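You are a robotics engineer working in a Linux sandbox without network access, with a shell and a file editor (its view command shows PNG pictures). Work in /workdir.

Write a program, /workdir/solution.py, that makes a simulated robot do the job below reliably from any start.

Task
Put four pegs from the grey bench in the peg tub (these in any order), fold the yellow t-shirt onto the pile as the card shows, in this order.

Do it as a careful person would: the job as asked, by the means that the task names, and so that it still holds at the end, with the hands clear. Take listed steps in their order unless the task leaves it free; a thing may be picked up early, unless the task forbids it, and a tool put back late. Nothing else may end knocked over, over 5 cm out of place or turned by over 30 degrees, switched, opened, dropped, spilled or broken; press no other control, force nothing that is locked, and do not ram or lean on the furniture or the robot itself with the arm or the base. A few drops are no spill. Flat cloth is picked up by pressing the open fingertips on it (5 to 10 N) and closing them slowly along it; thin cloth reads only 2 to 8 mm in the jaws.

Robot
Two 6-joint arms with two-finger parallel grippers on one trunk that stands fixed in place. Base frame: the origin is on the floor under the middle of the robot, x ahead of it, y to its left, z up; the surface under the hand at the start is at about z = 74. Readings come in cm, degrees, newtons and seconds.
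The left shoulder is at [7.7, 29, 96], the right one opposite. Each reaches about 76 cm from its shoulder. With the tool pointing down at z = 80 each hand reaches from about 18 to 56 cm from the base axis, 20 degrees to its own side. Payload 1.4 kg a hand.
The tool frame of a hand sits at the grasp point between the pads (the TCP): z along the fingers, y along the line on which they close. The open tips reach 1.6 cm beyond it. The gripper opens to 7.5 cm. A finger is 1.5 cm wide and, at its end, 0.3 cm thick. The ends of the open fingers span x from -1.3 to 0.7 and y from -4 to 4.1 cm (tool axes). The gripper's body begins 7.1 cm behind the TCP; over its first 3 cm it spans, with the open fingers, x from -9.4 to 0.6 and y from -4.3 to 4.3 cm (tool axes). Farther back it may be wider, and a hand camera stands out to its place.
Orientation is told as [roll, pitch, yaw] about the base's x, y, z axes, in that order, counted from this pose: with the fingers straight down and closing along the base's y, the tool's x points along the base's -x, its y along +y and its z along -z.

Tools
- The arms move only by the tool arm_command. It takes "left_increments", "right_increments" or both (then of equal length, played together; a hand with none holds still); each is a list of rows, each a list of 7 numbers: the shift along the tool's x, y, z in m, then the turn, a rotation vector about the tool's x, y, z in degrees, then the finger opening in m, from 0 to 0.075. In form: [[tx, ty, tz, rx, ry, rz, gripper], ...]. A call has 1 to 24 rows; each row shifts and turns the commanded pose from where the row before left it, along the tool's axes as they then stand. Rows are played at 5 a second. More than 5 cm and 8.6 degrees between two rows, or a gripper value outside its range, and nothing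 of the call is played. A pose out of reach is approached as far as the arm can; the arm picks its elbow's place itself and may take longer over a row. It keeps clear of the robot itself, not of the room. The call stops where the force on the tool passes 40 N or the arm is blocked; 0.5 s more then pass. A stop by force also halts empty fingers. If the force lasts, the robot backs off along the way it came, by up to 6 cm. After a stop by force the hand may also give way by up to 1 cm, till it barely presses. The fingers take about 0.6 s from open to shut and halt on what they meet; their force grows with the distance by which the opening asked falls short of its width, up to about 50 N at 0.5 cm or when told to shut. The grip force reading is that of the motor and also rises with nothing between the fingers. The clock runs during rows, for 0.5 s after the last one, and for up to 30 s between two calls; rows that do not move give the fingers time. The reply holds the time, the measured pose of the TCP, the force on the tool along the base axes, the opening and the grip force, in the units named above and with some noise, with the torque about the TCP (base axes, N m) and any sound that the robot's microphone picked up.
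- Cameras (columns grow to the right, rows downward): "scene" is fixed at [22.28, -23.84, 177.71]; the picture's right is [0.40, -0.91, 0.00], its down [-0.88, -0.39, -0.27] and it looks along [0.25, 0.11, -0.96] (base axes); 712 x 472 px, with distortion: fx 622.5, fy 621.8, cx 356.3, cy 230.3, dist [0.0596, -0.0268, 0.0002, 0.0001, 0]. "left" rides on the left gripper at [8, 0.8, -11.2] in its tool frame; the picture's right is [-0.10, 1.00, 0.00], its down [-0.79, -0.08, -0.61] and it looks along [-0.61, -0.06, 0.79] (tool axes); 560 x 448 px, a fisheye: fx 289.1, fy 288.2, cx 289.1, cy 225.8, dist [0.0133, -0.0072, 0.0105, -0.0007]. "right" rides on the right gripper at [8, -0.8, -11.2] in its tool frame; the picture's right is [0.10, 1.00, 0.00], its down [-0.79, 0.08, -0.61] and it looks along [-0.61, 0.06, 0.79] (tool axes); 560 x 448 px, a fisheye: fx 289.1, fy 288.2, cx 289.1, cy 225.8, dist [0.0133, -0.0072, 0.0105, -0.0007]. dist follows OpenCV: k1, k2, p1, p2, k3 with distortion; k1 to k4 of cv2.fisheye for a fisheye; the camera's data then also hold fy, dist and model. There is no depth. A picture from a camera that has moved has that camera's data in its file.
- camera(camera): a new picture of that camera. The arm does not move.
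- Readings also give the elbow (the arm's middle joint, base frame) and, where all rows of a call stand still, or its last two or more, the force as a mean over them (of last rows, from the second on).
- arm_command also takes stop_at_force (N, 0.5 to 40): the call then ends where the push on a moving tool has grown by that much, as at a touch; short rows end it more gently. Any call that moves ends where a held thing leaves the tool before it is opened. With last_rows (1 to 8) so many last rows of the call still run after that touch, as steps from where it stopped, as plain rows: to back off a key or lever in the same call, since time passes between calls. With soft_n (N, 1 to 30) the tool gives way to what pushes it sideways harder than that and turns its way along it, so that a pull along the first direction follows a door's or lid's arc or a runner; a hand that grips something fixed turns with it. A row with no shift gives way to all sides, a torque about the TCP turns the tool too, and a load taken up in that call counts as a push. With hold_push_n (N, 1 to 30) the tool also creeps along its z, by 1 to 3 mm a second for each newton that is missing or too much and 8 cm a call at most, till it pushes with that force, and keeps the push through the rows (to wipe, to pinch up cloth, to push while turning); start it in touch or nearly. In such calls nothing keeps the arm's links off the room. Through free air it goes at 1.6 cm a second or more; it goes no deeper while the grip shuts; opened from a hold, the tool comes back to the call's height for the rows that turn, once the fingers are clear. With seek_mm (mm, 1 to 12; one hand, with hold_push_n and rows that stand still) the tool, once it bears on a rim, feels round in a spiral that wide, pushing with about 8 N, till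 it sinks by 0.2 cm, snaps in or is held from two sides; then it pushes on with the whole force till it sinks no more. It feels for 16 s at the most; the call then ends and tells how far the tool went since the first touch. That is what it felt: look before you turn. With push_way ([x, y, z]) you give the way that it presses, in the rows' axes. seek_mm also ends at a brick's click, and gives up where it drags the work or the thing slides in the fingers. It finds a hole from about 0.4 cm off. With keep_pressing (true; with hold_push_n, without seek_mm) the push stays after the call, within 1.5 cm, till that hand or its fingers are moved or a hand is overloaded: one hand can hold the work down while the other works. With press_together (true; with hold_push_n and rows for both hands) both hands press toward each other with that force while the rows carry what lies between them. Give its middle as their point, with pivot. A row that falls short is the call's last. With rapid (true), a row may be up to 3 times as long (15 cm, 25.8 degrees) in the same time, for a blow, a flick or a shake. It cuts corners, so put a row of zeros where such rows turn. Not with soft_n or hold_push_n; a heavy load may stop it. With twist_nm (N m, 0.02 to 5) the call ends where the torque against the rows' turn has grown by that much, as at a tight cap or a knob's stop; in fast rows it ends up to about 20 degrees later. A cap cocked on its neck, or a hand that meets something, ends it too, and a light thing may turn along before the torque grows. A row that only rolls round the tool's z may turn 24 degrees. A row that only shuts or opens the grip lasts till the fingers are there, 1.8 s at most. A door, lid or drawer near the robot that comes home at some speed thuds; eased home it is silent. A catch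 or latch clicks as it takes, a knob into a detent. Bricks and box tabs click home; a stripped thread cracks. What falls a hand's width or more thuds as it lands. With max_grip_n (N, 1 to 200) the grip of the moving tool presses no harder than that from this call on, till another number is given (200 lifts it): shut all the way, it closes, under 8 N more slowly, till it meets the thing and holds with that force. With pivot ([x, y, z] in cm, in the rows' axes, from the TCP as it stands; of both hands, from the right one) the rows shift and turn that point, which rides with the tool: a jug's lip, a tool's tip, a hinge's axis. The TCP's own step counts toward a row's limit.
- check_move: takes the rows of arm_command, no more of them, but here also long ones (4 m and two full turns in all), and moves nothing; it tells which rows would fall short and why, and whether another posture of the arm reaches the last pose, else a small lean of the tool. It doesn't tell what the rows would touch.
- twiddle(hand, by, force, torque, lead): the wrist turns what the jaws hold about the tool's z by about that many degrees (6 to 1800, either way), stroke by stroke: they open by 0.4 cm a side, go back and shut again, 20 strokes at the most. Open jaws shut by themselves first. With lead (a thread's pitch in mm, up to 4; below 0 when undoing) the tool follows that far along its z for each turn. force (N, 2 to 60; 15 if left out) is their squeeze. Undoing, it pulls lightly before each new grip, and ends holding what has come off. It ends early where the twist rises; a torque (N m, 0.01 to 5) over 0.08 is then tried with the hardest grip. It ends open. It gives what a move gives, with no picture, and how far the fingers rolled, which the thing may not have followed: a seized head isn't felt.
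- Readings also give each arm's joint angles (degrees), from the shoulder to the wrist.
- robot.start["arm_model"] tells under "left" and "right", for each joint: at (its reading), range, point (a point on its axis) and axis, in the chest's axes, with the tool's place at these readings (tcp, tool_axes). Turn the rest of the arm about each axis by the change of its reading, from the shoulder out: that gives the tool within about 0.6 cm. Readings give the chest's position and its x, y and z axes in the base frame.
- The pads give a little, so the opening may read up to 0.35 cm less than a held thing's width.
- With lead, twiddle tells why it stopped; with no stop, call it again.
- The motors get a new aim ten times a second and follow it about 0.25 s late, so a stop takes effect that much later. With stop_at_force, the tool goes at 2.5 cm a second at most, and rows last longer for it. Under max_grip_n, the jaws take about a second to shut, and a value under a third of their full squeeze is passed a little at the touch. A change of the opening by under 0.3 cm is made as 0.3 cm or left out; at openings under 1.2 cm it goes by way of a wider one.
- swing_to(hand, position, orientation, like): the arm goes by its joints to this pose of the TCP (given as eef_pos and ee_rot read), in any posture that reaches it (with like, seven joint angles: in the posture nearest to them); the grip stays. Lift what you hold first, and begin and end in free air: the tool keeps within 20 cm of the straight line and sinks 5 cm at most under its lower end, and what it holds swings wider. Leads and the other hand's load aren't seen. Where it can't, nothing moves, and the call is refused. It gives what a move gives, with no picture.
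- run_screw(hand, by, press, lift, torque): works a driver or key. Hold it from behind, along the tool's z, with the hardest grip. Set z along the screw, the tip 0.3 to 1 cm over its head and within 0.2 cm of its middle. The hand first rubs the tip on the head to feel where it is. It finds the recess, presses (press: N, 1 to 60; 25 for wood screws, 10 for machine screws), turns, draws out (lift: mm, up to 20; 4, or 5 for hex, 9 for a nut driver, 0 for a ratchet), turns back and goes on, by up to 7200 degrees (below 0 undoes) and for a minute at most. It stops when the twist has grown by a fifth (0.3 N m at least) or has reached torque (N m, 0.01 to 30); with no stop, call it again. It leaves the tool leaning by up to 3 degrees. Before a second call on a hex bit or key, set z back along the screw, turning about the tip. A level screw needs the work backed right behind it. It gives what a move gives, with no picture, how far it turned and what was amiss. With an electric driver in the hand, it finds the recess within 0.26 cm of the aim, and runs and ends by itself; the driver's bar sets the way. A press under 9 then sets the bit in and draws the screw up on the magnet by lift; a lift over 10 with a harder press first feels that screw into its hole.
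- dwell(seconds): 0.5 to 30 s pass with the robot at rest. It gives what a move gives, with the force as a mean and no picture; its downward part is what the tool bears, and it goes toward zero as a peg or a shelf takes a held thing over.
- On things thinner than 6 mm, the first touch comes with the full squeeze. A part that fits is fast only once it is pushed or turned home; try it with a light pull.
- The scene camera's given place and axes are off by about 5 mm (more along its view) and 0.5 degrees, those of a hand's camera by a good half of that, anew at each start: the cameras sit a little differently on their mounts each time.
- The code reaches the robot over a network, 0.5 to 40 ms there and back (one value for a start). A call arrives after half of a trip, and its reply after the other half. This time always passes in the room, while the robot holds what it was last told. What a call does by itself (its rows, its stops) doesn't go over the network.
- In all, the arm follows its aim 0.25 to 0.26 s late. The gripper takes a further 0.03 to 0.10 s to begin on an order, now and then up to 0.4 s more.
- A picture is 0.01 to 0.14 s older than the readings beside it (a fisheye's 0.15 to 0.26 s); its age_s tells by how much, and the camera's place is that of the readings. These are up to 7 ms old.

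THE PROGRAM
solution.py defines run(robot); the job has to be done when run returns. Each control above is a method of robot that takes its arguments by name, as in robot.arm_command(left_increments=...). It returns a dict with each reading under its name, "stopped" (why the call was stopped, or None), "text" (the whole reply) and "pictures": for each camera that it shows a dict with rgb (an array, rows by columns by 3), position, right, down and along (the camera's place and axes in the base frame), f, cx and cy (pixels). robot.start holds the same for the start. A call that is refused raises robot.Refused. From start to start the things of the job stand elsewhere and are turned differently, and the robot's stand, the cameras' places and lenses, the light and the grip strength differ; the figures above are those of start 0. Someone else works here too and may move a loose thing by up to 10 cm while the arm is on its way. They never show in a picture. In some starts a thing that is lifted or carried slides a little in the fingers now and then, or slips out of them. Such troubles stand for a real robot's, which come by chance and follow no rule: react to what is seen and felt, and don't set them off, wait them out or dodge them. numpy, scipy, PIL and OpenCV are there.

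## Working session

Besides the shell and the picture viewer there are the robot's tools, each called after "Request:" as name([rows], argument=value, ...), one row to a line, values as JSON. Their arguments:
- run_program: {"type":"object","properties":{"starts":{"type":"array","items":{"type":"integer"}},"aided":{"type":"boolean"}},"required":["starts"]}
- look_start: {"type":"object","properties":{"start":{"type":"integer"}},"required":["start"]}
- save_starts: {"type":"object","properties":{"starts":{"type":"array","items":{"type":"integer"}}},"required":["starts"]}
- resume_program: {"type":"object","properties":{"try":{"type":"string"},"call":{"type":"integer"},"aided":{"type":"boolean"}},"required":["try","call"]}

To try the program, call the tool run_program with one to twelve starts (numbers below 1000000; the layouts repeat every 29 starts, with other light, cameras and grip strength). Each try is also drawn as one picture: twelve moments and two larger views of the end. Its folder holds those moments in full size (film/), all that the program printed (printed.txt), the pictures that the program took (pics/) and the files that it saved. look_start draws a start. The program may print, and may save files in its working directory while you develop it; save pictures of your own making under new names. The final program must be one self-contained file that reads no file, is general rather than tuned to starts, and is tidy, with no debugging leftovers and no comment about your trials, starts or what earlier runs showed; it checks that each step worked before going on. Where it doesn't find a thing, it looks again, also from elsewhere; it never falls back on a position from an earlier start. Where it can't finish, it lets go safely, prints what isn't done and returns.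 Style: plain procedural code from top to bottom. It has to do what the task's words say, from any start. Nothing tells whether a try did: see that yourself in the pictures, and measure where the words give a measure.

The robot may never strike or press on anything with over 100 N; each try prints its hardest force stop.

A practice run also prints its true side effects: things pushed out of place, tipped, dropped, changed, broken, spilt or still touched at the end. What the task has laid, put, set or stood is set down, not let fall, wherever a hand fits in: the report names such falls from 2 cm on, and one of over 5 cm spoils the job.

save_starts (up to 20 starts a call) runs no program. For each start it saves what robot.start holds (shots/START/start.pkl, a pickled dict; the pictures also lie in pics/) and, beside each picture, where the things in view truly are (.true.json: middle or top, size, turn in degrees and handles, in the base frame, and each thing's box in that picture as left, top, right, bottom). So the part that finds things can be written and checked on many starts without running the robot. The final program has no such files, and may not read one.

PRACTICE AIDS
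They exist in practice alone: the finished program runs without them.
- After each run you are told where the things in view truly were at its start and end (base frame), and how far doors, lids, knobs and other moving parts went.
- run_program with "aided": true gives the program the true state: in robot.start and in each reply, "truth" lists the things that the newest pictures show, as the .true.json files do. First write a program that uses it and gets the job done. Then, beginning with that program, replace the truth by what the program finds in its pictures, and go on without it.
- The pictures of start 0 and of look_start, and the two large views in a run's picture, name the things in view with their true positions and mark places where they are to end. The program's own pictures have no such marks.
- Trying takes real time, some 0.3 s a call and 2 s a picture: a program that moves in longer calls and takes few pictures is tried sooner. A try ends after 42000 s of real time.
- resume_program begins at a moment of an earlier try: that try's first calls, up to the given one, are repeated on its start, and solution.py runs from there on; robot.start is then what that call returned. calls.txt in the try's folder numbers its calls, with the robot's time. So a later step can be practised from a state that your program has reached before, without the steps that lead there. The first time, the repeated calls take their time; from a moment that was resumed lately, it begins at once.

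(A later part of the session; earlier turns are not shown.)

```bash
cd /workdir && cat src/b_sight.py src/c_bench.py
```

```text
# ---------------------------------------------------------------- seeing

def frame_of(picture):
    return np.stack([picture["right"], picture["down"], picture["along"]], 1)


def snapshot(hand):
    """A picture from a hand once it has come to rest, with the motor angles at which it was taken."""
    for _ in range(8):
        before = read_pose(hand)[0]
        state["reply"] = state["robot"].dwell(seconds=0.5)
        if norm(read_pose(hand)[0] - before) < 0.08:
            break
    reply = state["robot"].camera(camera=hand)
    state["truth"] = reply.get("truth")  #dev
    picture = reply["pictures"][hand]
    place, frame = state["mount"][hand]
    axes = frame_of(picture) @ frame.T
    motors = solve(hand, picture["position"] - axes @ place, axes, limited=False)
    hidden = SHUT_FINGERS if width(hand) < 1.2 else OPEN_FINGERS
    view = dict(picture, hand=hand, motors=motors, hidden=hidden, other=read_joints(OTHER[hand]))
    state.setdefault("views", []).append(dict(view, rgb=None, truth=state["truth"], ncall=CALLS[0]))  #dev
    return view


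def lens(view):
    """Where the camera truly was, and its axes."""
    hand = view["hand"]
    tcp, axes = pose_of(hand, view["motors"] + state["offsets"][hand])
    place, frame = state["mount"][hand]
    return tcp + axes @ place, axes @ frame @ turned(state["skew"][hand])


def pixels(view, points):
    place, frame = lens(view)
    local = (points - place) @ frame
    side = norm(local[..., :2]) + 1e-9
    angle = np.minimum(np.arctan2(side, local[..., 2]), 1.3)
    spread = angle * np.polyval([*view["dist"][::-1], 1], angle ** 2)
    return local[..., :2] * (spread / side)[..., None] * (view["f"], view["fy"]) + (view["cx"], view["cy"])


def clear_field(view):
    """The part of a picture that shows the room and not the robot."""
    clear = np.zeros(view["rgb"].shape[:2], np.uint8)
    cv2.circle(clear, (int(view["cx"]), int(view["cy"])), int(view["f"] * 1.04), 1, -1)
    cv2.fillPoly(clear, [view["hidden"]], 0)
    middles = balls(OTHER[view["hand"]], view["other"])
    for pixel, size in zip(pixels(view, middles), (BALL_RADII + 3) / norm(middles - lens(view)[0])):
        cv2.circle(clear, tuple(pixel.astype(int).tolist()), int(min(size, 1) * view["f"]), 0, -1)
    return cv2.erode(clear, np.ones((5, 5)), borderValue=0)


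def is_grey(colours):
    red, green, blue = np.moveaxis(colours, -1, 0)
    return (abs(red - blue) < 0.11) & (abs(red - green) < 0.075)


def top_view(view, z):
    """A picture laid on the grid at this height, and how well each cell is seen.

    The colours are logarithms, with the bench at zero. Highlights are stretched, as the camera clips them.
    """
    place = lens(view)[0]
    points = at(GRID, z)
    where = pixels(view, points).astype(np.float32)
    colours = cv2.remap(view["rgb"].astype(np.float32), where, None, cv2.INTER_LINEAR)
    colours = np.log(colours + 8 * np.maximum(colours - 244, 0) + 4)
    colours = cv2.GaussianBlur(colours, (0, 0), 0.6) - state["tint"][view["hand"]]
    over_plate = place + (points - place) * (place[2] - 92) / (place[2] - z)
    seen = (cv2.remap(clear_field(view), where, None, cv2.INTER_NEAREST) > 0) & ~on_plate(over_plate, 1)
    distance = norm(points - place)
    quality = seen * (place[2] - z) / distance * (30 / np.maximum(distance, 30)) ** 2
    grey = colours[is_grey(colours) & (quality > 0.15), 1]
    return colours - (np.percentile(grey, 40) if len(grey) else np.log(130)), quality


def mosaic(views, z):
    """One top view made of the best parts of several pictures."""
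    colours, quality = top_view(views[0], z)
    for view in views[1:]:
        more, better = top_view(view, z)
        colours = np.where((better > quality)[..., None], more, colours)
        quality = np.maximum(quality, better)
    return colours, quality


def coloured(colours, name):
    red, green, blue = np.moveaxis(colours, -1, 0)
    if name == "red":
        return (red - green > 0.7) & (red - blue > 0.7)
    if name == "yellow":
        return (green - blue > 0.5) & (red > green) & (red - green < 0.6)
    if name == "green":
        return (green - red > 0.25) & (green > blue - 0.05)
    if name == "wood":
        return (red - blue > 0.26) & (red - green < 0.5) & (red > -0.7)
    return is_grey(colours) & (abs(green) < 0.3)


def outline(mask):
    contours = cv2.findContours(mask.astype(np.uint8), cv2.RETR_EXTERNAL, cv2.CHAIN_APPROX_NONE)[0]
    columns, rows = max(contours, key=len)[:, 0].T
    return GRID[rows, columns]


def box_of(mask):
    """Middle, heading of the long side, length and breadth of the smallest rectangle round a mask."""
    middle, sides, angle = cv2.minAreaRect(outline(mask).astype(np.float32))
    return vec(*middle), angle + 90 * (sides[1] > sides[0]), max(sides) + CELL, min(sides) + CELL


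def rim_of(mask, near=0.5, far=2.0):
    """The cells just round a mask."""
    return depth(mask).clip(-far, -near) == depth(mask)


def whole(mask, quality):
    return quality[rim_of(mask, 0, 0.6)].min() > 0.05


def find_tub(view):
    """The middle of the red tub, if this picture shows all of it."""
    colours, quality = top_view(view, BENCH + TUB_HEIGHT / 2)
    for patch in patches(closed(coloured(colours, "red") & (quality > 0), 1), 60)[:1]:
        middle, _, length, breadth = box_of(patch)
        if 9 < breadth < 14 and length < 20 and whole(patch, quality):
            return middle


def find_sail(view, z=PILE_SEEN):
    """The top shirt of the pile and the middle of the white sail printed on it, if this picture shows the sail."""
    colours, quality = top_view(view, z)
    for patch in patches(coloured(colours, "green") & (quality > 0), 120):
        top = opened(ndimage.binary_fill_holes(closed(patch, 2.5)), 1)
        sail = (depth(top) > 0.5) & (colours[..., 0] > 0.1) & (abs(colours[..., 0] - colours[..., 2]) < 0.2)
        if top.sum() * CELL ** 2 < 600 and 18 < sail.sum() * CELL ** 2 < 65 and whole(closed(sail, 1), quality):
            return top, GRID[sail].mean(0)


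def find_pegs(view):
    """Middle and heading of each peg that lies by itself on the bench in this picture."""
    colours, quality = top_view(view, PEG_SEEN)
    pegs = []
    cloth = depth(opened(coloured(colours, "yellow"), 1.2)) > -0.5
    for patch in patches(closed(coloured(colours, "wood") & ~cloth & (quality > 0), 0.4), 6):
        if patch.sum() * CELL ** 2 > 26:
            continue
        points = GRID[patch]
        spreads, ways = np.linalg.eigh(np.cov(points.T))
        breadth, length = np.sqrt(12 * spreads)
        if 6.3 < length < 9.5 and breadth < 3.3 and whole(patch, quality):
            if (is_grey(colours) | cloth)[rim_of(patch)].mean() > 0.55:
                pegs.append((points.mean(0), heading(ways[:, 1])))
    return pegs


def viewpoint(hand, target, height, roll=0.0, least_tilt=0.0):
    """A posture with the TCP at this height whose camera has the target in its clear field."""
    facing = bearing(hand, target)
    axes = tool(facing + roll, np.arange(least_tilt, 71, 5.0), facing)
    sight, place = axes @ vec(-0.2, 0, 0.98), axes @ state["mount"][hand][0]
    joints = solve(hand, at(target, BENCH) - sight * (BENCH - height - place[:, 2:]) / sight[:, 2:] - place, axes)
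    joints = joints[leeway(hand, joints) > 2]
    return joints[0] if len(joints) else None


def look_from(hand, joints):
    travel({hand: joints}, opening=0, rest=2)
    return snapshot(hand)


# ---------------------------------------------------------------- getting to know the bench and the arms

def learn_tint(views):
    """Take the bench round the tub and the shirt for grey."""
    found = []
    for view in views:
        colours, quality = top_view(view, BENCH)
        for patch in patches((coloured(colours, "red") | coloured(colours, "yellow")) & (quality > 0.12), 50):
            found.append(np.median(colours[rim_of(patch, 2, 8) & (quality > 0)], 0))
    if found:
        tint = np.median(found, 0)
        state["tint"][views[0]["hand"]] += tint - tint[1]
    return bool(found)


def sight_lines(views):
    """Match the pegs, the tub and the sail between pictures: their places, and each picture's rays to them."""
    sightings = []
    for view in views:
        tub, sail = find_tub(view), find_sail(view)
        points = [at(middle, PEG_SEEN) for middle, _ in find_pegs(view)]
        points += [] if tub is None else [at(tub, BENCH + TUB_HEIGHT / 2)]
        sightings.append((view, np.reshape(points, (-1, 3)), None if sail is None else at(sail[1], PILE_SEEN)))
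    sails = [sail for _, _, sail in sightings if sail is not None]
    counts = np.array([len(points) for _, points, _ in sightings])
    if (counts > 1).sum() < 4 or not sails:
        raise Trouble("the pegs, the tub and the pile were not seen well enough")
    marks = sightings[np.where(counts > 5, 0, counts).argmax()][1]
    lines = []
    for view, points, sail in sightings:
        matches = [] if sail is None else [(sail, len(marks))]
        if len(points) > 1:
            shifts = (marks[:, None] - points).reshape(-1, 3) * (1, 1, 0)
            misses = norm((marks[:, None] - points - shifts[:, None, None]) * (1, 1, 9))
            misses = misses[(misses.min(1).clip(0, 3).sum(1) + 0.1 * norm(shifts)).argmin()]
            matches += [(point, miss.argmin()) for point, miss in zip(points, misses.T) if miss.min() < 2.5]
        if matches:
            place, frame = lens(view)
            lines.append((view, (np.array([m[0] for m in matches]) - place) @ frame, [m[1] for m in matches]))
    return np.vstack([marks, np.median(sails, 0)]), lines


def calibrate(views):
    """Find the errors of the joints and cameras that make all pictures agree; give the sail's place."""
    marks, lines = sight_lines(views)
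    blur = np.where(marks[:, 2] == BENCH + TUB_HEIGHT / 2, 0.024, 0.008)
    usual = np.r_[0, TUCKED]

    def misfit(guess):
        for hand, errors in zip(HANDS, guess[:18].reshape(2, 9)):
            state["offsets"][hand], state["skew"][hand] = errors[:6].copy(), errors[6:].copy()
        places = guess[18:].reshape(-1, 3)
        misses = [guess[:18] / np.tile([2.5] * 6 + [0.5, 0.2, 0.2], 2),
                  (places - marks)[:, 2] / np.where(marks[:, 2] == PEG_SEEN, 0.02, 0.5)]
        misses += [(pose_of(hand, usual + state["offsets"][hand])[0] - pose_of(hand, usual)[0]) / 0.7 for hand in HANDS]
        for view, rays, which in lines:
            place, frame = lens(view)
            rays = rays @ frame.T
            miss = place + rays * (places[which, 2:] - place[2]) / rays[:, 2:] - places[which]
            miss = miss[:, :2] / (blur[which] * norm(rays) ** 2 / -rays[:, 2])[:, None]
            misses.append((miss / (1 + norm(miss)[:, None] ** 2 / 6) ** 0.4).ravel())
        return np.concatenate(misses)

    fit = optimize.least_squares(misfit, np.r_[np.zeros(18), marks.ravel()], max_nfev=40)
    log("calibrated", len(lines), np.median(abs(misfit(fit.x))), fit.x[:18], fit.x[-3:])  #dev
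    misfit(fit.x)
    return fit.x[-3:]


def learn_bench(views):
    """Map where the bench is, and how high the card stands on it."""
    colours, quality = mosaic(views, BENCH)
    bare = (coloured(colours, "bench") | coloured(colours, "yellow")) & (quality > 0.02)
    bare = patches(closed(opened(closed(bare, 0.3), 1.5), 3), 1000)
    if not bare:
        raise Trouble("the bench was not made out")
    state["card"] = np.zeros(GRID_X.shape)
    printed = is_grey(colours) & (abs(colours[..., 1]) > 0.3) & (quality > 0.02) & (norm(GRID) > 45)
    for card in patches(closed(opened(closed(printed, 2.5), 3), 8), 300)[:1]:
        points = GRID[card]
        inward = unit(heading(points.mean(0)) + np.arange(-20, 46))
        behind = points @ inward.T
        front = np.percentile(behind, 0.3, axis=0)
        foot = (behind < front + 2).sum(0).argmax()
        behind = GRID @ inward[foot] - front[foot] + 1
        state["card"] = np.clip(CARD_SLOPE * behind, 0, 28) * (depth(card) > -2.5)
    state["bench"] = ndimage.binary_fill_holes(bare[0]) & (state["card"] == 0)


def find_pile(view):
    """Middle and collar's heading, length and breadth of the pile's top shirt, if this picture shows its full size."""
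    found = find_sail(view, state["pile_top"])
    if found:
        middle, angle, length, breadth = box_of(found[0])
        log("pile", middle, angle, length, breadth)  #dev
        if 20.3 < length < 23.5 and 16.8 < breadth < 19.5:
            return np.r_[middle, wrap(angle + 180 * ((found[1] - middle) @ unit(angle) > 0)), length, breadth]


def map_things():
    """Bring the maps of heights and of the bench's free places up to date."""
    middle, (angle, length, breadth) = state["pile"][:2], state["pile"][2:]
    along, across = (abs((GRID - middle) @ unit(angle + turn)) for turn in (0, 90))
    pile = (along < length / 2 + 1) & (across < breadth / 2 + 1)
    tub = norm(GRID - state["tub"]) < TUB_RADIUS + 0.5
    set_heights(BENCH + np.max([state["card"], pile * (state["pile_top"] - BENCH), tub * TUB_HEIGHT,
                                state["shirt"] * state["heap"]], 0))
    state["free_of_tub"] = depth(state["bench"] & ~pile)
    state["free"] = depth(state["bench"] & ~pile & ~tub)
    state["obstacles"] = -depth(pile | (state["card"] > 0))


def sweep(hand, facings):
    """Pictures of the bench from a near and a far place in each of these directions."""
    park(OTHER[hand])
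    stands = [solve(hand, at(BASE[hand][:2] + far * unit(facing), z), tool(facing, tilt))
              for facing in facings for far, z, tilt in ((25, 103, 6), (46, 101, 20))]
    return [look_from(hand, joints) for joints in stands if leeway(hand, joints) > 0]


def views_of(hand, target, stands):
    """Pictures of a place, taken one at a time from each (height, roll, tilt) that the hand can take."""
    park(OTHER[hand])
    for stand in stands:
        joints = viewpoint(hand, target, *stand)
        if joints is not None:
            yield look_from(hand, joints)


def nearest_hand(xy):
    return min(HANDS, key=lambda hand: norm(xy - BASE[hand][:2]))


def seek(hand, find, place, what):
    """Look at a place, from elsewhere if need be, till this finder sees its thing."""
    for view in views_of(hand, place, ((96, 0, 0), (104, 0, 0), (98, 50, 0), (98, -50, 0), (112, 0, 20))):
        found = find(view)
        if found is not None:
            return found
    raise Trouble(f"{what} was not found")


def sails_in(views):
    return [found[1] for found in map(find_sail, views) if found]


def get_to_know():
    """Survey the bench, calibrate the arms, find the tub, the pile and the shirt; give the pictures taken."""
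    views = []
    for hand, facings, more in (("right", (-50, -5, 40), (70,)), ("left", (5, -40), (45, -70))):
        seen = sweep(hand, facings)
        if not learn_tint(seen):
            seen += sweep(hand, more)
            if not learn_tint(seen):
                raise Trouble("the bench was not found")
        views += seen
    sails = sails_in(views)
    if not sails or min(sail[0] for sail in sails) < 25:
        views += sweep("right", (-90,))
        sails = sails_in(views)
    pegs = [middle for view in views for middle, _ in find_pegs(view)]
    if not sails or not pegs:
        raise Trouble("the pile and the pegs were not both found")

    stands = ((100, 0, 0), (90, 70, 0), (100, 50, 15), (108, 0, 30), (100, -50, 15), (90, -70, 0), (88, 0, 20))
    close = [view for hand in HANDS for view in views_of(hand, np.median(pegs, 0), stands)]
    over_pile = list(views_of(nearest_hand(sails[0]), np.median(sails, 0), stands))
    sail = calibrate(views + close + over_pile)
    learn_bench(views)

    colours, quality = mosaic(views, BENCH + 2)
    near_bench = (depth(closed(state["bench"], 12)) > 0) & (state["card"] == 0) & (quality > 0.05)
    tub, shirt = (patches(coloured(colours, name) & near_bench, 50) for name in ("red", "yellow"))
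    if not tub or not shirt:
        raise Trouble("the tub and the shirt were not both found")
    place = GRID[tub[0]].mean(0)
    state["bench"] |= (depth(tub[0]) > -4) & (state["card"] == 0)
    state.update(shirt=shirt[0], heap=6, pile_top=sail[2])
    piles = [pile for pile in map(find_pile, over_pile) if pile is not None]
    state["pile"] = np.median(piles, 0) if piles else seek(nearest_hand(sail[:2]), find_pile, sail[:2], "the pile")
    state["tub"] = seek(nearest_hand(place), find_tub, place, "the tub")
    map_things()
    return views + close
```

```bash
cd /workdir && cat src/e_cloth.py
```

```text
# ---------------------------------------------------------------- handling cloth

def see_shirt(z=BENCH + 0.4):
    """Look till the whole shirt has been seen; keep its top view and give its colours."""
    views, targets = [], [GRID[state["shirt"]].mean(0)]
    ground = (depth(state["bench"]) > -1.5) | (depth(closed(state["bench"], 15)) > 0) & (state["card"] < 5)
    for attempt in range(5):
        stands = ((110, 0, 0), (102, 0, 0), (102, 50, 0), (102, -50, 0))
        views += itertools.islice(views_of(nearest_hand(targets[-1]), targets[-1], stands), 1)
        found = []
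        if views:
            colours, quality = mosaic(views, z)
            found = patches(closed(coloured(colours, "yellow") & ground & (quality > 0), 0.4), 60)
        if not found:
            views += sweep("left", (5, -40)) + sweep("right", (-50, -5, 40))
            continue
        unseen = [GRID[patch].mean(0) for patch in patches(rim_of(found[0], 0, 1.5) & ground & (quality < 0.22), 0.5)]
        unseen = [place for place in unseen if norm(place - targets).min() > 4]
        if not unseen:
            break
        targets.append(unseen[0])
    if not found:
        raise Trouble("the shirt is not on the bench")
    printed = (depth(found[0]) > -4) & ground & (colours[..., 2] - colours[..., 0] > 0.3) & (state["obstacles"] > 2)
    state["shirt"] = opened(ndimage.binary_fill_holes(found[0] | closed(printed | found[0], 0.6)), 0.4)
    state["shirt"] = patches(state["shirt"], 0)[0]
    keep(colours)  #dev
    return colours


def corners_of(mask):
    """The convex corners of a mask: their places, the headings that lead into them, and their angles."""
    edge = ndimage.gaussian_filter1d(outline(mask), 1.5, axis=0, mode="wrap")
    before, after = (np.roll(edge, shift, 0) - edge for shift in (10, -10))
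    angle = abs(wrap(heading(before) - heading(after)))
    angle[~mask[cell(edge + (before + after) / 2)]] = 180
    sharp = (angle == ndimage.minimum_filter1d(angle, 25, mode="wrap")) & (angle < 140)
    return edge[sharp], heading(before + after)[sharp], angle[sharp]


def pinch_options(hand, spot, yaw, fussy, surface, like):
    """Costs and postures (over and on the cloth) of the pinches with level fingertips at a spot, the cheapest first.

    They close across about this yaw, or are turned about like the given posture.
    """
    turn, lean = choices(np.arange(-180, 180, 10), np.arange(-45, 53, 3))
    axes = tool(yaw + turn, lean)
    tcp = at(spot - 1.6 * axes[:, :2, 2], surface + tip_drop(axes, PINCH))
    ways = np.stack([solve(hand, tcp + height * UP, axes) for height in (3.5, -PRESS)], 1)
    cost = 0.05 * abs(ways[:, 1, 5]) + 0.5 * abs(lean) + 0.5 * np.clip(35 - ways[:, 0, 2], 0, None)
    if like is None:
        cost += fussy * abs(wrap(turn, 180))
    else:
        cost += 1.5 * abs(wrap(yaw + turn - heading(pose_of(hand, like)[1][:, 1]) + 90))
    able = np.flatnonzero(headroom(hand, ways).min(1) > -0.5)
    order = able[np.argsort(cost[able])]
    return cost[order], ways[order]


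def plan_pinches(spots, yaws, fussy=0.3, surface=BENCH, like=None):
    """Postures of the best pinches for these hands at their spots; None if there are none."""
    options = {hand: pinch_options(hand, spots[hand], yaws[hand], fussy, surface, like and like[hand][1])
               for hand in spots}
    if not all(len(costs) for costs, _ in options.values()):
        return None
    if len(spots) == 1:
        return {hand: ways[0] for hand, (_, ways) in options.items()}
    costs = options["left"][0][:, None] + options["right"][0]
    order = np.argsort(costs, None)[:12000]
    for some in np.array_split(order, len(order) // 600 + 1):
        ways = {hand: options[hand][1][k] for hand, k in zip(HANDS, np.unravel_index(some, costs.shape))}
        apart = gap(ways).min(1) > 3
        if apart.any():
            return {hand: ways[hand][apart.argmax()] for hand in HANDS}


def shifted(hand, joints, shift):
    """These postures with the TCP shifted, where the arm can do that."""
    tcp, axes = pose_of(hand, joints)
    moved = tilted(hand, tcp + shift, axes)
    return np.where(np.isnan(moved), joints, moved)


def seen_shift(hand, spot, z):
    """How far this hand sees the shirt's outline round a spot off from where the top view has it."""
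    colours, quality = top_view(snapshot(hand), z)
    near = (norm(GRID - spot) < 9) & (depth(quality > 0.1) > 0.5)
    edge = GRID[near & (abs(depth(closed(coloured(colours, "yellow"), 0.4))) < 0.2)]
    shifts = np.stack(choices(*[np.arange(-2, 2.1, CELL)] * 2), 1)
    misfit = abs(depth(state["shirt"])[cell(edge - shifts[:, None])]).clip(0, 1.5).sum(1)
    return shifts[(misfit / max(len(edge), 30) + 0.08 * norm(shifts)).argmin()]


def approach(plans, opening, z=BENCH + 0.5):
    """Bring the hands over their pinches and let each check its place by its own camera; give the shifts found."""
    high = {hand: shifted(hand, plans[hand][0], 6 * UP) for hand in plans}
    if len(plans) == 2 and gap(high) < 2.5:
        high = {hand: plans[hand][0] for hand in plans}
    travel(high, opening=0)
    shifts = {hand: at(seen_shift(hand, pose_of(hand, plans[hand][1])[0][:2], z), 0) for hand in plans}
    log("shifts", *shifts.values())  #dev
    for hand in plans:
        plans[hand] = shifted(hand, plans[hand], shifts[hand])
    move({hand: [plans[hand][0]] for hand in plans}, opening=opening, rest=1)
    return shifts


def press(goals, deep=PRESS):
    """Go down to these postures, and trim them till the fingertips bear on the cloth as hard as they should."""
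    move({hand: [goals[hand]] for hand in goals}, step=2, rest=1)
    for _ in range(3):
        off = {hand: lag(hand)[2] - deep for hand in goals}
        log("press", *[lag(hand) for hand in goals])  #dev
        if max(map(abs, off.values())) < 0.35:
            return
        move({hand: [shifted(hand, aim_joints(hand), UP * np.clip(off[hand], -0.7, 0.7))] for hand in goals}, rest=1)


def pinch(plans, opening=PINCH):
    """Press the open fingertips on the cloth and close them, harder and again where they come up empty."""
    empty = list(plans)
    for attempt in range(3):
        press({hand: plans[hand][1] for hand in empty}, PRESS + 0.3 * attempt)
        grip(empty, 0)
        log("shut", *[round(width(hand), 2) for hand in plans])  #dev
        empty = [hand for hand in plans if not holds(hand)]
        if not empty:
            return
        move({hand: [plans[hand][0]] for hand in empty}, opening=opening + 0.7 * (attempt + 1))
    raise Trouble("the cloth could not be pinched")


def drag(spots, yaw, ways):
    """Press the open fingertips on the cloth at these spots and draw it over the bench through these shifts."""
    plans = plan_pinches(spots, dict.fromkeys(spots, yaw), fussy=0.05)
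    if not plans:
        raise Trouble("the cloth is out of reach")
    approach(plans, PINCH)
    press({hand: plans[hand][1] for hand in plans}, 0.45)
    move({hand: shifted(hand, aim_joints(hand), at(ways[hand], 0)) for hand in plans}, step=2, rest=1)
    log("dragged", *[lag(hand) for hand in plans])  #dev
    rise(plans, 6)


def release(hands, opening=PINCH):
    grip(hands, opening, rest=1)
    rise(hands, 6)


def let_go():
    """Lower what the hands hold onto the bench, open them and lift them clear."""
    for hand in HANDS:
        try:
            if holds(hand):
                spots = GRID[::8, ::8][state["free"][::8, ::8] > 8]
                spots = spots[np.argsort(norm(spots - aim_point(hand)[:2]))[:150]]
                ways = postures(hand, at(spots, BENCH + 2.6), bearing(hand, spots))
                ways = ways[gap({hand: ways, OTHER[hand]: aim_joints(OTHER[hand])}) > 0]
                if len(ways):
                    move({hand: ways[:1]}, step=3.5)
                release([hand])
            elif aim_point(hand)[2] < BENCH + 8:
                release([hand], max(width(hand), 2.5))
        except Trouble:
            continue


def yaw_of(hand):
    """The yaw of a hand, as postures takes it."""
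    joints = aim_joints(hand)
    tcp, axes = pose_of(hand, joints)
    facing = bearing(hand, tcp)
    tilt = np.degrees(np.arctan2(axes[:2, 2] @ unit(facing), -axes[2, 2]))
    return heading(axes[:, 1] @ tool(facing, tilt) @ DOWN) + facing - 90


def carry(paths, yaws, step=4.6, rest=0):
    """Take the hands along these lists of points, in step, turning them evenly to these yaws."""
    ways = {}
    for hand, path in paths.items():
        facing = bearing(hand, path)
        first = wrap(yaw_of(hand) - bearing(hand, aim_point(hand)))
        rolls = np.linspace(first, np.clip(wrap(yaws[hand] - facing[-1]), -105, 105), len(path) + 1)[1:]
        ways[hand] = postures(hand, path, facing + rolls)
        for share, margin in ((1, -0.7), (0.5, -0.7), (0, -0.7), (0, -2)):
            others = postures(hand, path, facing + rolls * share, margin)
            ways[hand] = np.where(np.isnan(ways[hand]), others, ways[hand])
    both = {hand: ways.get(hand, aim_joints(hand)) for hand in HANDS}
    if gap(both).min() < -1:
        log("carry", gap(both), *[np.c_[paths[h], ways[h]] for h in paths])  #dev
        raise Trouble("the hands cannot take the cloth that way")
    move(ways, step=step, rest=rest)
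    if not all(map(holds, paths)):
        raise Trouble("the cloth slipped")


def strain(hand, points):
    """How hard it is for a hand to work at these places on the bench: zero where it is easy."""
    far = norm(points - BASE[hand][:2])
    near_robot = np.clip(25 - points[..., 0], 0, None) * (abs(points[..., 1]) < 60)
    return 0.1 * np.clip(far - 56, 0, None) ** 2 + 3 * np.clip(far - 67, 0, None) + 0.3 * near_robot ** 2


def short_of(room, margin):
    return np.clip(margin - room, 0, None)


def sampled(headings, count=6000):
    """Places on the bench, spread evenly, each with one of these headings."""
    draw = np.random.default_rng(0)
    places = GRID[(state["free_of_tub"] > 1) & (norm(GRID) < 85)]
    return places[draw.integers(len(places), size=count)], draw.choice(headings, count)


def lay_path(end, trail, run, height):
    """Points from this high and this far toward the trailing heading down to the end of a lay."""
    shares = np.linspace(1, 0, 7)
    return at(end[..., None, :] + (run * unit(trail))[..., None, :] * shares[:, None], BENCH + 2.3 + height * shares)


def best_lay(paths, cost):
    """Of the lays with these paths for the hands, the index of the cheapest that the arms can follow."""
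    order = np.argsort(cost)
    for some in np.array_split(order[:1200], 8):
        ways = {hand: postures(hand, paths[hand][some], bearing(hand, paths[hand][some])) for hand in paths}
        able = np.all([~np.isnan(way).any((1, 2)) for way in ways.values()], 0)
        if len(ways) == 2:
            able &= gap(ways).min(1) > 2
        if able.any():
            return some[able.argmax()]
    raise Trouble("there is no room to lay the shirt out")


def hold_points(middles, trail, span):
    """Where the left and the right hand are, this far apart across the trailing heading, round these middles."""
    across = at(unit(90 + wrap(trail, 180)), 0)[..., None, :] * span / 2
    return {"left": middles + across, "right": middles - across}


def lift_to(points, yaws):
    """Lift the cloth, upward first and then over, till the hands are at these points."""
    shares = np.linspace(0, 1, 7)[1:, None] ** vec(1.6, 1.6, 0.9)
    carry({hand: aim_point(hand) + (points[hand] - aim_point(hand)) * shares for hand in points}, yaws)


def stretch():
    """Draw the hands apart till the cloth between them is taut; give the span that it has."""
    for _ in range(16):
        across = aim_point("left") - aim_point("right")
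        way = across / norm(across)
        held_back = (lag("right") - lag("left")) @ way
        log("span", norm(across), held_back)  #dev
        if held_back > 1.7 or norm(across) > 56:
            break
        carry({hand: (aim_point(hand) + way * side)[None] for hand, side in zip(HANDS, (1.5, -1.5))},
              {hand: yaw_of(hand) for hand in HANDS}, rest=1)
    return norm(across) - held_back - 0.5


# ---------------------------------------------------------------- spreading the shirt

def lay_by_one(corner, inward):
    """Hang the shirt from one corner and lay it down as a strip that both hands can reach."""
    spot = corner + 2.5 * unit(inward)
    park("left")
    plans = {hand: plan_pinch(hand, spot, inward, fussy=0.2) for hand in HANDS}
    hand = min(HANDS, key=lambda hand: plans[hand][0])
    if np.isinf(plans[hand][0]):
        log("corner", spot, state["card"][cell(spot)])  #dev
        raise Trouble("that corner is out of reach")
    end, trail = sampled(np.arange(-180, 180, 5.0))
    strip = placed(np.stack(choices(np.linspace(0, 48, 7), (-5, 5)), 1), end, trail)
    tips = strip[:, 0], strip[:, -1]
    cost = short_of(state["free"][cell(strip)], 5).sum(1) + 0.03 * abs(wrap(trail - 90, 180))
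    cost += np.minimum(strain("left", tips[0]) + strain("right", tips[1]), strain("right", tips[0]) + strain("left", tips[1]))
    cost -= 0.05 * np.minimum(state["free"][cell(strip)].min(1), 15)
    paths = lay_path(end, trail, 52, 53)
    best = best_lay({hand: paths}, cost)
    log("lay one", hand, spot, end[best], trail[best], cost[best])  #dev
    park(OTHER[hand])
    pinch({hand: plans[hand][1]})
    lift_to({hand: paths[best, 0]}, {hand: bearing(hand, paths[best, 0])})
    carry({hand: paths[best, 1:]}, {hand: bearing(hand, end[best])})
    release([hand])
    state["shirt"] = norm(GRID - strip[best].mean(0)) < 5
    return end[best][None]


def plan_lay(span):
    """Paths for both hands that lay out what hangs between them, with all of it left within reach."""
    end, trail = sampled(np.r_[-60:61:5.0, 120:241:5.0])
    sheet = np.stack(choices(np.linspace(0, 35, 5), np.linspace(-1, 1, 5)), 1)
    sheet[:, 1] *= np.interp(sheet[:, 0], (0, 35), (span / 2 + 2, 17))
    sheet = placed(sheet, end, trail)
    cost = short_of(state["free"][cell(sheet)], 3.5).sum(1) + 0.02 * abs(wrap(trail, 180))
    for middles, width_there in ((end, span), (end + 33 * unit(trail), 24)):
        for hand, points in hold_points(at(middles, 0)[:, None], trail, width_there).items():
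            cost += strain(hand, points[:, 0, :2])
    paths = hold_points(lay_path(end, trail, 38, 39), trail, span)
    best = best_lay(paths, cost)
    log("lay two", span, end[best], trail[best], cost[best])  #dev
    return {hand: paths[hand][best] for hand in HANDS}, trail[best]


def plan_pair(spots, yaws):
    """Pinches for the left and the right hand at these two places, in that order; None if they cannot be made."""
    plans = {hand: plan_pinch(hand, spot, yaw, fussy=0.3) for hand, spot, yaw in zip(HANDS, spots, yaws)}
    ways = {hand: plans[hand][1] for hand in HANDS}
    if all(np.isfinite(plan[0]) for plan in plans.values()) and gap(ways).min() > 1:
        return ways


def lay_by_two(plans, span):
    """Hang the shirt from two pinches about this far apart, draw it taut and lay it out; give where they were let go."""
    paths, trail = plan_lay(max(span, 40))
    hang = hold_points((paths["left"][:1] + paths["right"][:1]) / 2, trail, span - 3)
    pinch(plans)
    yaws = dict.fromkeys(HANDS, wrap(trail, 180))
    lift_to({hand: hang[hand][0] for hand in HANDS}, yaws)
    paths, trail = plan_lay(stretch())
    carry(paths, dict.fromkeys(HANDS, wrap(trail, 180)))
    release(HANDS)
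    ends = np.array([paths[hand][-1, :2] for hand in HANDS])
    state["shirt"] = norm(GRID - ends.mean(0) - 15 * unit(trail)) < 5
    return ends


def plan_spread():
    """Where to spread the shirt for folding: the middle of its hem and the heading of its collar."""
    hem, collar = sampled(np.arange(110, 251, 2.5), 30000)
    body = placed(np.stack(choices(np.linspace(0, 36, 5), (-15.5, 0, 15.5)), 1), hem, collar)
    sleeves = placed(np.array([[27, 20], [35, 23], [27, -20], [35, -23]]), hem, collar)
    neck = placed(np.array([[LENGTH, 9], [LENGTH, -9]]), hem, collar)
    cost = 3 * short_of(state["free_of_tub"][cell(np.concatenate([body, sleeves], 1))], 2).sum(1)
    cost += 0.6 * short_of(state["free_of_tub"][cell(neck)], 1.5).sum(1) + 0.02 * abs(collar - 180)
    cost += 0.3 * short_of(state["obstacles"][cell(np.concatenate([body, sleeves], 1))], 6).sum(1)
    work = np.concatenate([sleeves, placed(np.array([[2, 0], [2, 13], [2, -13], [40, 0]]), hem, collar)], 1)
    cost += 0.5 * np.minimum(strain("left", work), strain("right", work)).sum(1)
    paths = hold_points(lay_path(hem + 1.5 * unit(collar), collar, LENGTH, LENGTH), collar, HEM_SPAN)
    cost += sum(0.3 * strain(hand, paths[hand][:, -1, :2]) + 3 * short_of(paths[hand][:, 0, 0], 19) for hand in HANDS)
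    best = best_lay(paths, cost)
    log("spread at", hem[best], collar[best], cost[best])  #dev
    return hem[best], collar[best]


def find_hem():
    """The two corners of the hem and the heading from it toward the collar, if the hem lies open."""
    places, _, _ = corners_of(state["shirt"])
    inside = depth(state["shirt"])
    best = 0, None
    for first, second in itertools.permutations(places, 2):
        span, middle, collar = norm(second - first), (first + second) / 2, heading(second - first) + 90
        if BREADTH - 4.5 < span < BREADTH + 3:
            edge = np.stack(choices(0, np.linspace(-0.5, 0.5, 13) * span), 1)
            sides = [np.stack(choices(np.arange(2, 15, 2), side * span / 2), 1) for side in (-1, 1)]
            edge, *sides = (abs(inside[cell(placed(line, middle, collar))]) for line in (edge, *sides))
            filled = inside[cell(middle + 9 * unit(collar))] > 6
            score = 4 - edge.max() - min(side.mean() for side in sides) - 0.4 * max(side.mean() for side in sides)
            if filled and score > best[0]:
                best = score, (np.array([first, second]), collar)
    log("hem", best[0])  #dev
    return best[1]


def shows_print(colours, middle, collar):
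    """Whether the print shows on the chest of a shirt with its hem here."""
    along, across = ((GRID - middle) @ unit(collar + turn) for turn in (0, 90))
    chest = (along > 15) & (along < 30) & (abs(across) < 8) & (depth(state["shirt"]) > 0.3)
    return (chest & (colours[..., 2] > colours[..., 0])).sum() * CELL ** 2 > 4


def hem_spots(corners, collar):
    along = (corners[::-1] - corners) / norm(corners[1] - corners[0])
    return corners + along * (PINCH / 2 + 0.8) + 1.5 * unit(collar)


def turn_hem(plans):
    """Lay the hem down pointing away from the robot, so that the hands can change corners; give the new pinches."""
    end, trail = sampled(np.r_[70:91:5.0, -90:-69:5.0])
    sheet = placed(np.stack(choices(np.linspace(-2, 26, 5), (-16, 0, 16)), 1), end, trail)
    across = at(unit(trail + 90), 0)[:, None] * HEM_SPAN / 2 * np.random.default_rng(1).choice((-1, 1), (len(end), 1, 1))
    middles = lay_path(end, trail, 22, LENGTH)
    paths = {"left": middles + across, "right": middles - across}
    cost = short_of(state["free"][cell(sheet)], 3).sum(1) + 0.2 * abs(across[:, 0, 1])
    cost += sum(strain(hand, path[:, -1, :2]) for hand in HANDS for path in paths.values())
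    best = best_lay(paths, cost)
    log("turn hem", end[best], trail[best], across[best, 0], cost[best])  #dev
    pinch(plans)
    turn = wrap(heading(across[best, 0]) - 90)
    lift_to({hand: paths[hand][best, 0] for hand in HANDS}, dict.fromkeys(HANDS, turn))
    carry({hand: paths[hand][best, 1:] for hand in HANDS}, dict.fromkeys(HANDS, turn))
    release(HANDS)
    state["shirt"] = norm(GRID - end[best] - 5 * unit(trail[best])) < 5
    see_shirt()
    places = corners_of(state["shirt"])[0]
    corners = np.array([places[norm(places - end[best] - side * across[best, 0, :2] * 1.3).argmin()] for side in (-1, 1)])
    return plan_pair(hem_spots(corners, trail[best]), (-turn, -turn))


def lay_by_hem(corners, collar, face_up):
    """Take the shirt by the corners of its hem and spread it face down at the place for folding."""
    corners = corners if face_up else corners[::-1]
    turn = wrap(heading(corners[0] - corners[1]) - 90)
    log("by hem", face_up, turn)  #dev
    plans = plan_pair(hem_spots(corners, collar), (turn, turn)) if abs(turn) < 100 else None
    if plans is None:
        plans = plan_pair(hem_spots(corners[::-1], collar), (turn + 180, turn + 180))
        plans = plans and turn_hem(plans)
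    if plans is None:
        raise Trouble("the hem's corners are out of reach")
    hem, collar = state["spread"]
    middles = lay_path(hem + 1.5 * unit(collar), collar, LENGTH, LENGTH)
    yaws = dict.fromkeys(HANDS, collar - 180)
    pinch(plans)
    lift_to({hand: path[0] for hand, path in hold_points(middles, collar, HEM_SPAN - 5).items()}, yaws)
    span = stretch()
    carry(hold_points(middles, collar, span), yaws, step=3.5)
    release(HANDS)
    state["shirt"] = norm(GRID - hem - 20 * unit(collar)) < 5


def next_pair(held, clean):
    """Pinches at the two corners that should open the shirt further, their span, and which of them is a new one."""
    places, inward, _ = corners_of(state["shirt"])
    pairs = []
    for new, old in itertools.permutations(range(len(places)), 2):
        span = norm(places[new] - places[old])
        kept = norm(held - places[old])
        if len(held) == 2:
            score = abs((places[new] - held[0]) @ unit(heading(held[1] - held[0]) + 90)) + 0.2 * span
            score -= 2 * (kept - 4 * clean).clip(-4, None).min()
        else:
            score = span
        if span > 15:
            pairs.append((score, new, old, span))
    for _, new, old, span in sorted(pairs, reverse=True)[:6]:
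        order = sorted((new, old), key=lambda k: -places[k, 1])
        plans = plan_pair(places[order] + 2.3 * unit(inward[order]), inward[order])
        if plans:
            was_clean = clean[norm(held - places[old]).argmin()]
            return plans, span - 4, np.array([len(held) - 1.0 or 0.5 if k == new else was_clean for k in order])


def spread_shirt():
    """Open the shirt, corner by corner, till it lies flat and face down."""
    held, clean = None, None
    state["heap"] = 0
    map_things()
    for attempt in range(12):
        colours = see_shirt()
        hem = find_hem()
        try:
            if hem:
                lay_by_hem(*hem, shows_print(colours, hem[0].mean(0), hem[1]))
                colours = see_shirt()
                hem = find_hem()
                if hem and not shows_print(colours, hem[0].mean(0), hem[1]):
                    return
                held = None
                continue
            pair = None if held is None else next_pair(held, clean)
            if pair:
                held, clean = lay_by_two(*pair[:2]), pair[2]
            else:
                places, inward, angles = corners_of(state["shirt"])
                awkward = np.minimum(strain("left", places), strain("right", places))
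                k = (angles + 5 * awkward + 60 * np.random.default_rng(attempt).random(len(angles)) * (attempt > 0)).argmin()
                held, clean = lay_by_one(places[k], inward[k]), np.zeros(1)
        except Trouble as trouble:
            log("trouble", trouble)  #dev
            held = None
            let_go()
    raise Trouble("the shirt could not be spread")
```

```bash
cd /workdir && cat src/d_pegs.py src/f_fold.py
```

```text
# ---------------------------------------------------------------- the pegs and their tub

def drop_ways(hand, held, axes, yaw, count, shift=(0, 1.1)):
    """Postures over the tub and in it that lay the peg level, for grips with the TCP this far from under the peg."""
    facing = bearing(hand, state["tub"])
    spot = at(placed(vec(shift) * (1, (-1) ** count), state["tub"], facing)[0], BENCH + (1.7 if count else 0.8))
    spin = turned(UP * (facing - yaw)[..., None])
    tcp = spot + (spin @ held[..., None])[..., 0]
    return np.stack([solve(hand, tcp + height * UP, spin @ axes) for height in (5, 0)], -2)


def plan_peg(hand, peg, angle, count):
    """The cost of the best grip on a peg, its postures over and at the peg, its opening, and the grip for drop_ways."""
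    flip, twist, lean, side, shift = choices((0, 180), (0, 15, -15, 30, -30, 45, -45), np.arange(-48, 49, 4),
                                             (0, 10, -10, 20, -20), (0, 1.3, -1.3))
    yaw = angle + flip + twist
    axes = turned(at(unit(yaw), 0) * side[:, None]) @ tool(yaw, lean)
    pads = peg + shift[:, None] * unit(angle)
    opening = PEG_OPENING + 0.05 * abs(twist)
    tcp = at(pads - axes[:, :2, 2], BENCH + 0.3 + tip_drop(axes, opening))
    held = tcp - at(peg, BENCH)
    ways = np.concatenate([np.stack([solve(hand, tcp + height * UP, axes) for height in (4, 0)], 1),
                           drop_ways(hand, held, axes, yaw, count)], 1)
    on_cloth = np.max([depth(state["shirt"])[cell(pads + way * unit(yaw + 90))] for way in (-2, 2)], 0)
    cost = 0.6 * abs(twist) + 0.3 * abs(lean) + 1.2 * abs(side) + 6 * abs(shift) + 10 * np.clip(on_cloth + 1, 0, 2)
    cost += 15 * np.clip(0.5 - headroom(hand, ways).min(1), 0, None) + 0.5 * np.clip(45 - ways[..., 2], 0, None).max(1)
    best = np.nan_to_num(cost, nan=np.inf).argmin()
    return np.nan_to_num(cost[best], nan=np.inf), ways[best, :2], opening[best], (held[best], axes[best], yaw[best])


def peg_near(place):
    """A finder for the peg that lies at a place."""
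    def find(view):
        pegs = [peg for peg in find_pegs(view) if norm(peg[0] - place) < 3]
        return min(pegs, key=lambda peg: norm(peg[0] - place), default=None)
    return find


def stow_peg(peg, angle, count):
    """Take the peg that was seen here and lay it in the tub, which holds so many already."""
    hand = min(HANDS, key=lambda hand: plan_peg(hand, peg, angle, count)[0])
    peg, angle = seek(hand, peg_near(peg), peg, "a peg")
    cost, (over, down), opening, held = plan_peg(hand, peg, angle, count)
    log("peg", hand, peg, angle, cost, [t["centre"] for t in true("peg") if norm(t["centre"][:2] - peg) < 3])  #dev
    if cost > 150:
        raise Trouble("a peg is out of reach")
    travel({hand: over}, opening=opening)
    move({hand: [down]}, step=2, rest=1)
    grip([hand], 0)
    log("took", width(hand), pose_of(hand, read_joints(hand))[0] - aim_point(hand))  #dev
    if not 1.0 < width(hand) < 2.5:
        raise Trouble("a peg was missed")
    move({hand: [over]})
    try:
        state["tub"] = seek(hand, find_tub, state["tub"], "the tub")
        log("tub", state["tub"], width(hand), [t["centre"] for t in true("peg tub")])  #dev
        map_things()
        above, inside = drop_ways(hand, *held, count)
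        if width(hand) < 1.0 or np.isnan([above, inside]).any():
            raise Trouble("a peg could not be brought to the tub")
        travel({hand: above})
    except Trouble:
        if width(hand) > 1.0:
            travel({hand: over})
            move({hand: [down]}, step=2)
        raise
    for shift in ((0, -1.1), (-1.2, 0), (1.2, 0), (0, 2.2), None):
        move({hand: [inside]}, step=2, rest=2)
        log("drop", lag(hand))  #dev
        if lag(hand)[2] < 1.2 or shift is None:
            break
        ways = drop_ways(hand, *held, count, shift)
        if not np.isnan(ways).any():
            move({hand: [above]}, {hand: ways[:1]})
            above, inside = ways
    grip([hand], width(hand) + 0.9, rest=1)
    move({hand: [above]}, step=3)


def loose_pegs(views):
    """The pegs that these pictures show on the bench, those seen most often first."""
    seen = [peg for view in views for peg in find_pegs(view) if state["free_of_tub"][cell(peg[0])] > -1]
    pegs = []
    while seen:
        groups = [[other for other in seen if norm(other[0] - peg[0]) < 2.2] for peg in seen]
        best = max(range(len(seen)), key=lambda k: len(groups[k]))
        if len(groups[best]) > 1:
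            pegs.append(seen[best])
        seen = [peg for peg in seen if norm(peg[0] - seen[best][0]) >= 2.2]
    return pegs


def stow_pegs(views):
    """Put the pegs in the tub, and look again till none is left on the bench."""
    count = 0
    for again in range(6):
        pegs = loose_pegs(views)
        log("pegs", count, *[peg[0] for peg in pegs])  #dev
        if count >= PEGS and not pegs:
            return
        count = min(count, max(PEGS - len(pegs), 0))
        for peg, angle in pegs:
            try:
                stow_peg(peg, angle, count)
                count += 1
            except Trouble as trouble:
                log("trouble", trouble)  #dev
                let_go()
        tub = state["tub"]
        views = sweep("left", (25, -10, -45)) + sweep("right", (50, 15, -20) if again % 2 else (35, 0))
        views += views_of(nearest_hand(tub), tub, ((100, 0, 0), (100, 60, 0)))
    raise Trouble("not all four pegs are in the tub")


def plan_slide(hand, goal):
    """Postures that hold the tub by its rim on its way to this place: on the bench, just off it, and over it."""
    round_by, flip, side, lean = choices(np.arange(0, 360, 15), (90, -90), (0, 10, 20), np.arange(-48, 49, 6))
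    axes = turned(at(unit(round_by + 90), 0) * side[:, None]) @ tool(round_by + flip, lean)
    rim = at((TUB_RADIUS - 0.3) * unit(round_by), BENCH + TUB_HEIGHT - 1.2) - 0.5 * axes[..., 2]
    tcp = at(np.linspace(state["tub"], goal, 5), 0) + rim[:, None]
    ways = np.stack([solve(hand, tcp + height * UP, axes[:, None]) for height in (0, 0.7, 5)], 1)
    able = ~np.isnan(ways).any((1, 2, 3))
    cost = (0.5 * abs(lean) + abs(side - 6) + np.clip(40 - ways[..., 2], 0, None).max((1, 2)))[able]
    cost[headroom(hand, ways[able]).min((1, 2)) < 0.3] = np.inf
    return ways[able][cost.argmin()] if np.isfinite(cost).any() else None


def slide_tub(goals, costs):
    """Take the tub by its rim to the cheapest of these places that it can go to."""
    room = np.minimum(state["free_of_tub"], -depth(state["shirt"]))[cell(np.linspace(state["tub"], goals, 12, axis=1))]
    clear = room.min(1) > min(room[0, 0], TUB_RADIUS + 1) - 1
    options = [(costs[k] + 0.1 * far, hand, goals[k]) for k in np.flatnonzero(clear) for hand in HANDS
               for far in [max(norm(place - BASE[hand][:2]) for place in (goals[k], state["tub"]))] if far < 71]
    for _, hand, goal in sorted(options, key=lambda option: option[0])[:40]:
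        if plan_slide(hand, goal) is not None:
            state["tub"] = seek(hand, find_tub, state["tub"], "the tub")
            ways = plan_slide(hand, goal)
            if ways is not None:
                break
    else:
        raise Trouble("the tub has no free way")
    down, carried, over = ways
    travel({hand: over[0]}, opening=3.2)
    move({hand: down[:1]}, step=2, rest=1)
    grip([hand], 0, rest=2, max_grip_n=20)
    log("rim", hand, width(hand), state["tub"], goal, down[0])  #dev
    try:
        move({hand: carried[:1]}, {hand: carried[1:]}, {hand: down[-1:]}, step=2.5, rest=1)
    finally:
        grip([hand], 2, rest=1, max_grip_n=200)
        rise([hand], 6)
    state["tub"] = seek(hand, find_tub, goal, "the tub")
    map_things()


def clear_tub_from(area):
    """Set the tub aside, away from the pile, if it stands near this area."""
    away = -depth(area)
    far = np.min([norm(GRID - BASE[hand][:2]) for hand in HANDS], 0)
    cost = 0.1 * norm(GRID - state["home"]) - 0.15 * norm(GRID - state["pile"][:2]) - np.minimum(away, 22)
    cost += np.clip(far - 60, 0, None) + np.clip(28 - far, 0, None)
    goals = GRID[::12, ::12][state["free_of_tub"][::12, ::12] > TUB_RADIUS + 3]
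    for _ in range(2):
        better = goals[cost[cell(goals)] < cost[cell(state["tub"])] - 3]
        if away[cell(state["tub"])] > TUB_RADIUS + 5 or not len(better):
            return
        try:
            slide_tub(better, cost[cell(better)])
        except Trouble as trouble:
            log("trouble", trouble)  #dev
            return


def put_tub_back():
    goals = np.vstack([state["home"], GRID[::8, ::8][state["free_of_tub"][::8, ::8] > TUB_RADIUS + 1]])
    for attempt in range(5):
        state["tub"] = seek(nearest_hand(state["tub"]), find_tub, state["tub"], "the tub")
        off = norm(state["tub"] - state["home"])
        if off < 2.5 + 0.5 * attempt:
            return
        better = goals[norm(goals - state["home"]) < off - 1]
        slide_tub(better, norm(better - state["home"]))
    raise Trouble("the tub is not back in its place")
# ---------------------------------------------------------------- folding

def edges(hem, collar, stations):
    """How far the shirt reaches to either side of its middle line, at these distances from its hem."""
    across = np.arange(-30, 30, CELL)
    inside = state["shirt"][cell(placed(np.stack(choices(stations, across), 1), hem, collar))].reshape(len(across), -1)
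    return np.stack([across[inside.argmax(0)], across[::-1][inside[::-1].argmax(0)]]) * inside.any(0)


def ends(hem, collar, places):
    """Where the shirt begins and ends along its length, at these distances from its middle line."""
    return edges(hem + 20 * unit(collar), collar + 90, places)[::-1] * -1 + 20


def middle_line(hem, collar):
    """The middle of the hem and the heading of the collar, measured from the sides of the spread shirt."""
    stations = np.arange(8, 24.0)
    for _ in range(2):
        slope, offset = np.polyfit(stations, edges(hem, collar, stations).mean(0), 1)
        hem, collar = hem + offset * unit(collar + 90), collar + np.degrees(np.arctan(slope))
    return hem + np.median(ends(hem, collar, np.arange(-9, 10.0))[0]) * unit(collar), collar


def arc(shift, height, landing):
    """Shifts along an arc of this height that ends this far above the bench."""
    shares = np.linspace(0, 1, 13)[1:]
    return at(shift * (1 - np.cos(np.pi * shares))[:, None] / 2, height * np.sin(np.pi * shares) ** 1.3 + landing * shares)


def take_cloth(spots, paths, yaw):
    """Pinch the cloth at these spots, take it through these shifts and let it go."""
    yaws = dict.fromkeys(spots, yaw)
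    plans = plan_pinches(spots, yaws, fussy=1)
    landings = plans and plan_pinches({hand: spots[hand] + paths[hand][-1, :2] for hand in spots}, yaws, like=plans)
    if not landings:
        raise Trouble("a fold is out of reach")
    for splay in (0, 6, 12, 18, 24):
        ways = {}
        for hand, path in paths.items():
            both = np.array([plans[hand][1], landings[hand][1]])
            first, last = pose_of(hand, both)[0]
            shares = np.linspace(0, 1, len(path) + 1)[1:]
            points = first + path + (last - first - at(path[-1, :2], 0)) * shares[:, None] + PRESS * UP
            away = heading(spots[hand] - spots.get(OTHER[hand], 0))
            apart = turned(at(unit(away + 90), 0) * splay * np.sin(np.pi * shares[:, None]).clip(0, 0.6) / 0.6)
            ways[hand] = tilted(hand, points, apart @ pose_of(hand, between(both, shares))[1])
        if gap({hand: ways.get(hand, aim_joints(hand)) for hand in HANDS}).min() > 2.2:
            break
    else:
        raise Trouble("a fold is out of reach")
    log("fold", splay, *[plans[h][1] for h in spots], *[landings[h][1] for h in spots])  #dev
    shifts = approach(plans, PINCH)
    pinch(plans)
    move({hand: shifted(hand, ways[hand], shifts[hand]) for hand in ways}, step=3, rest=1)
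    log("landed", *[lag(h) for h in spots], *[width(h) for h in spots])  #dev
    release(spots)


def take_by_one(spot, path, yaw):
    """The same with whichever hand has it easier."""
    hand = min(HANDS, key=lambda hand: sum(pinch_options(hand, place, yaw, 1, BENCH, None)[0].min(initial=999)
                                           for place in (spot, spot + path[-1, :2])))
    log("take", hand, spot, path[-1])  #dev
    park(OTHER[hand])
    take_cloth({hand: spot}, {hand: path}, yaw)


def reach_of(hem, collar, side, stations):
    return abs(edges(hem, collar, stations)[int(side > 0)])


def free_sleeve(hem, collar, side):
    """Lift a sleeve that is rolled under till its end hangs, and lay it down outward."""
    outer = reach_of(hem, collar, side, np.arange(29, 35.0)).mean()
    inward, height = np.array([[1, 5], [2, 10], [5, 6.5], [7.5, 3], [4, 1.5], [0, 0.5], [-1, 0.3]]).T
    take_by_one(placed(vec(32, side * (outer - 1.5))[None], hem, collar)[0],
                at(inward[:, None] * unit(collar - 90 * side), height), collar)


def fold_edge(hem, collar, side, station, line):
    """Take the shirt's side, at this distance from the hem, over a fold this far from the middle line."""
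    outer = reach_of(hem, collar, side, station + vec(0, 1, 2)).mean()
    flap = max(outer, BREADTH / 2) - 1.1 - PINCH / 2 - line
    spot, goal = placed(np.array([[station, side * (outer - 1.1)], [station, side * (line - flap + SLACK)]]), hem, collar)
    take_by_one(spot, arc(goal - spot, 0.8 * flap, 0.4), collar)


def fold_hem(hem, collar):
    """Fold the hem up to the collar."""
    sides = edges(hem, collar, np.arange(1.5, 4)).mean(1) + (1, -1)
    spots = placed(np.stack([vec(1.3, 1.3), sides], 1), hem, collar)
    log("hem fold", sides, spots)  #dev
    take_cloth(dict(zip(HANDS, spots)), dict.fromkeys(HANDS, arc((LENGTH - 5.5) * unit(collar), 15, 1.2)), collar)


def put_on_pile(fold, collar):
    """Hang the folded shirt from the middle of its fold and lay it on the pile, which turns it over."""
    hand = "right"
    middle, angle, length = state["pile"][:2], state["pile"][2], state["pile"][3]
    park(OTHER[hand])
    spot = fold + 1.5 * unit(collar)
    costs, ways = pinch_options(hand, spot, collar + 90, 1.0, BENCH + 0.3, None)
    yaws = heading(pose_of(hand, ways[:, 1])[1][:, :2, 1]) - 90
    way = ways[(costs + 99 * (ways[:, 1, 5] * np.sign(ROLL_SIDE) < 0)).argmin()]
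    plans = {hand: way}
    approach(plans, 4.5, BENCH + 1)
    pinch(plans, 4.5)
    twist = wrap(yaw_of(hand) - collar + 180)
    log("packet", way[1], twist)  #dev
    lift = at(spot + vec(2, 5, 9, 12, 13)[:, None] * unit(collar), BENCH + vec(6, 12, 18, 24, 30))
    carry({hand: lift}, {hand: yaw_of(hand)}, step=3)
    top = state["pile_top"]
    lay = at(middle + np.linspace(length / 2 + 3, 1.5 - length / 2, 7)[:, None] * unit(angle),
             top + np.linspace(19, 2.6, 7))
    carry({hand: np.linspace(lift[-1], lay[0] + 7 * UP, 9)[1:]}, {hand: angle + twist}, step=3.5, rest=2)
    keep_views()  #dev
    carry({hand: lay}, {hand: angle + twist}, step=2.5, rest=1)
    log("laid", lag(hand), aim_joints(hand))  #dev
    release([hand], 4.5)
```

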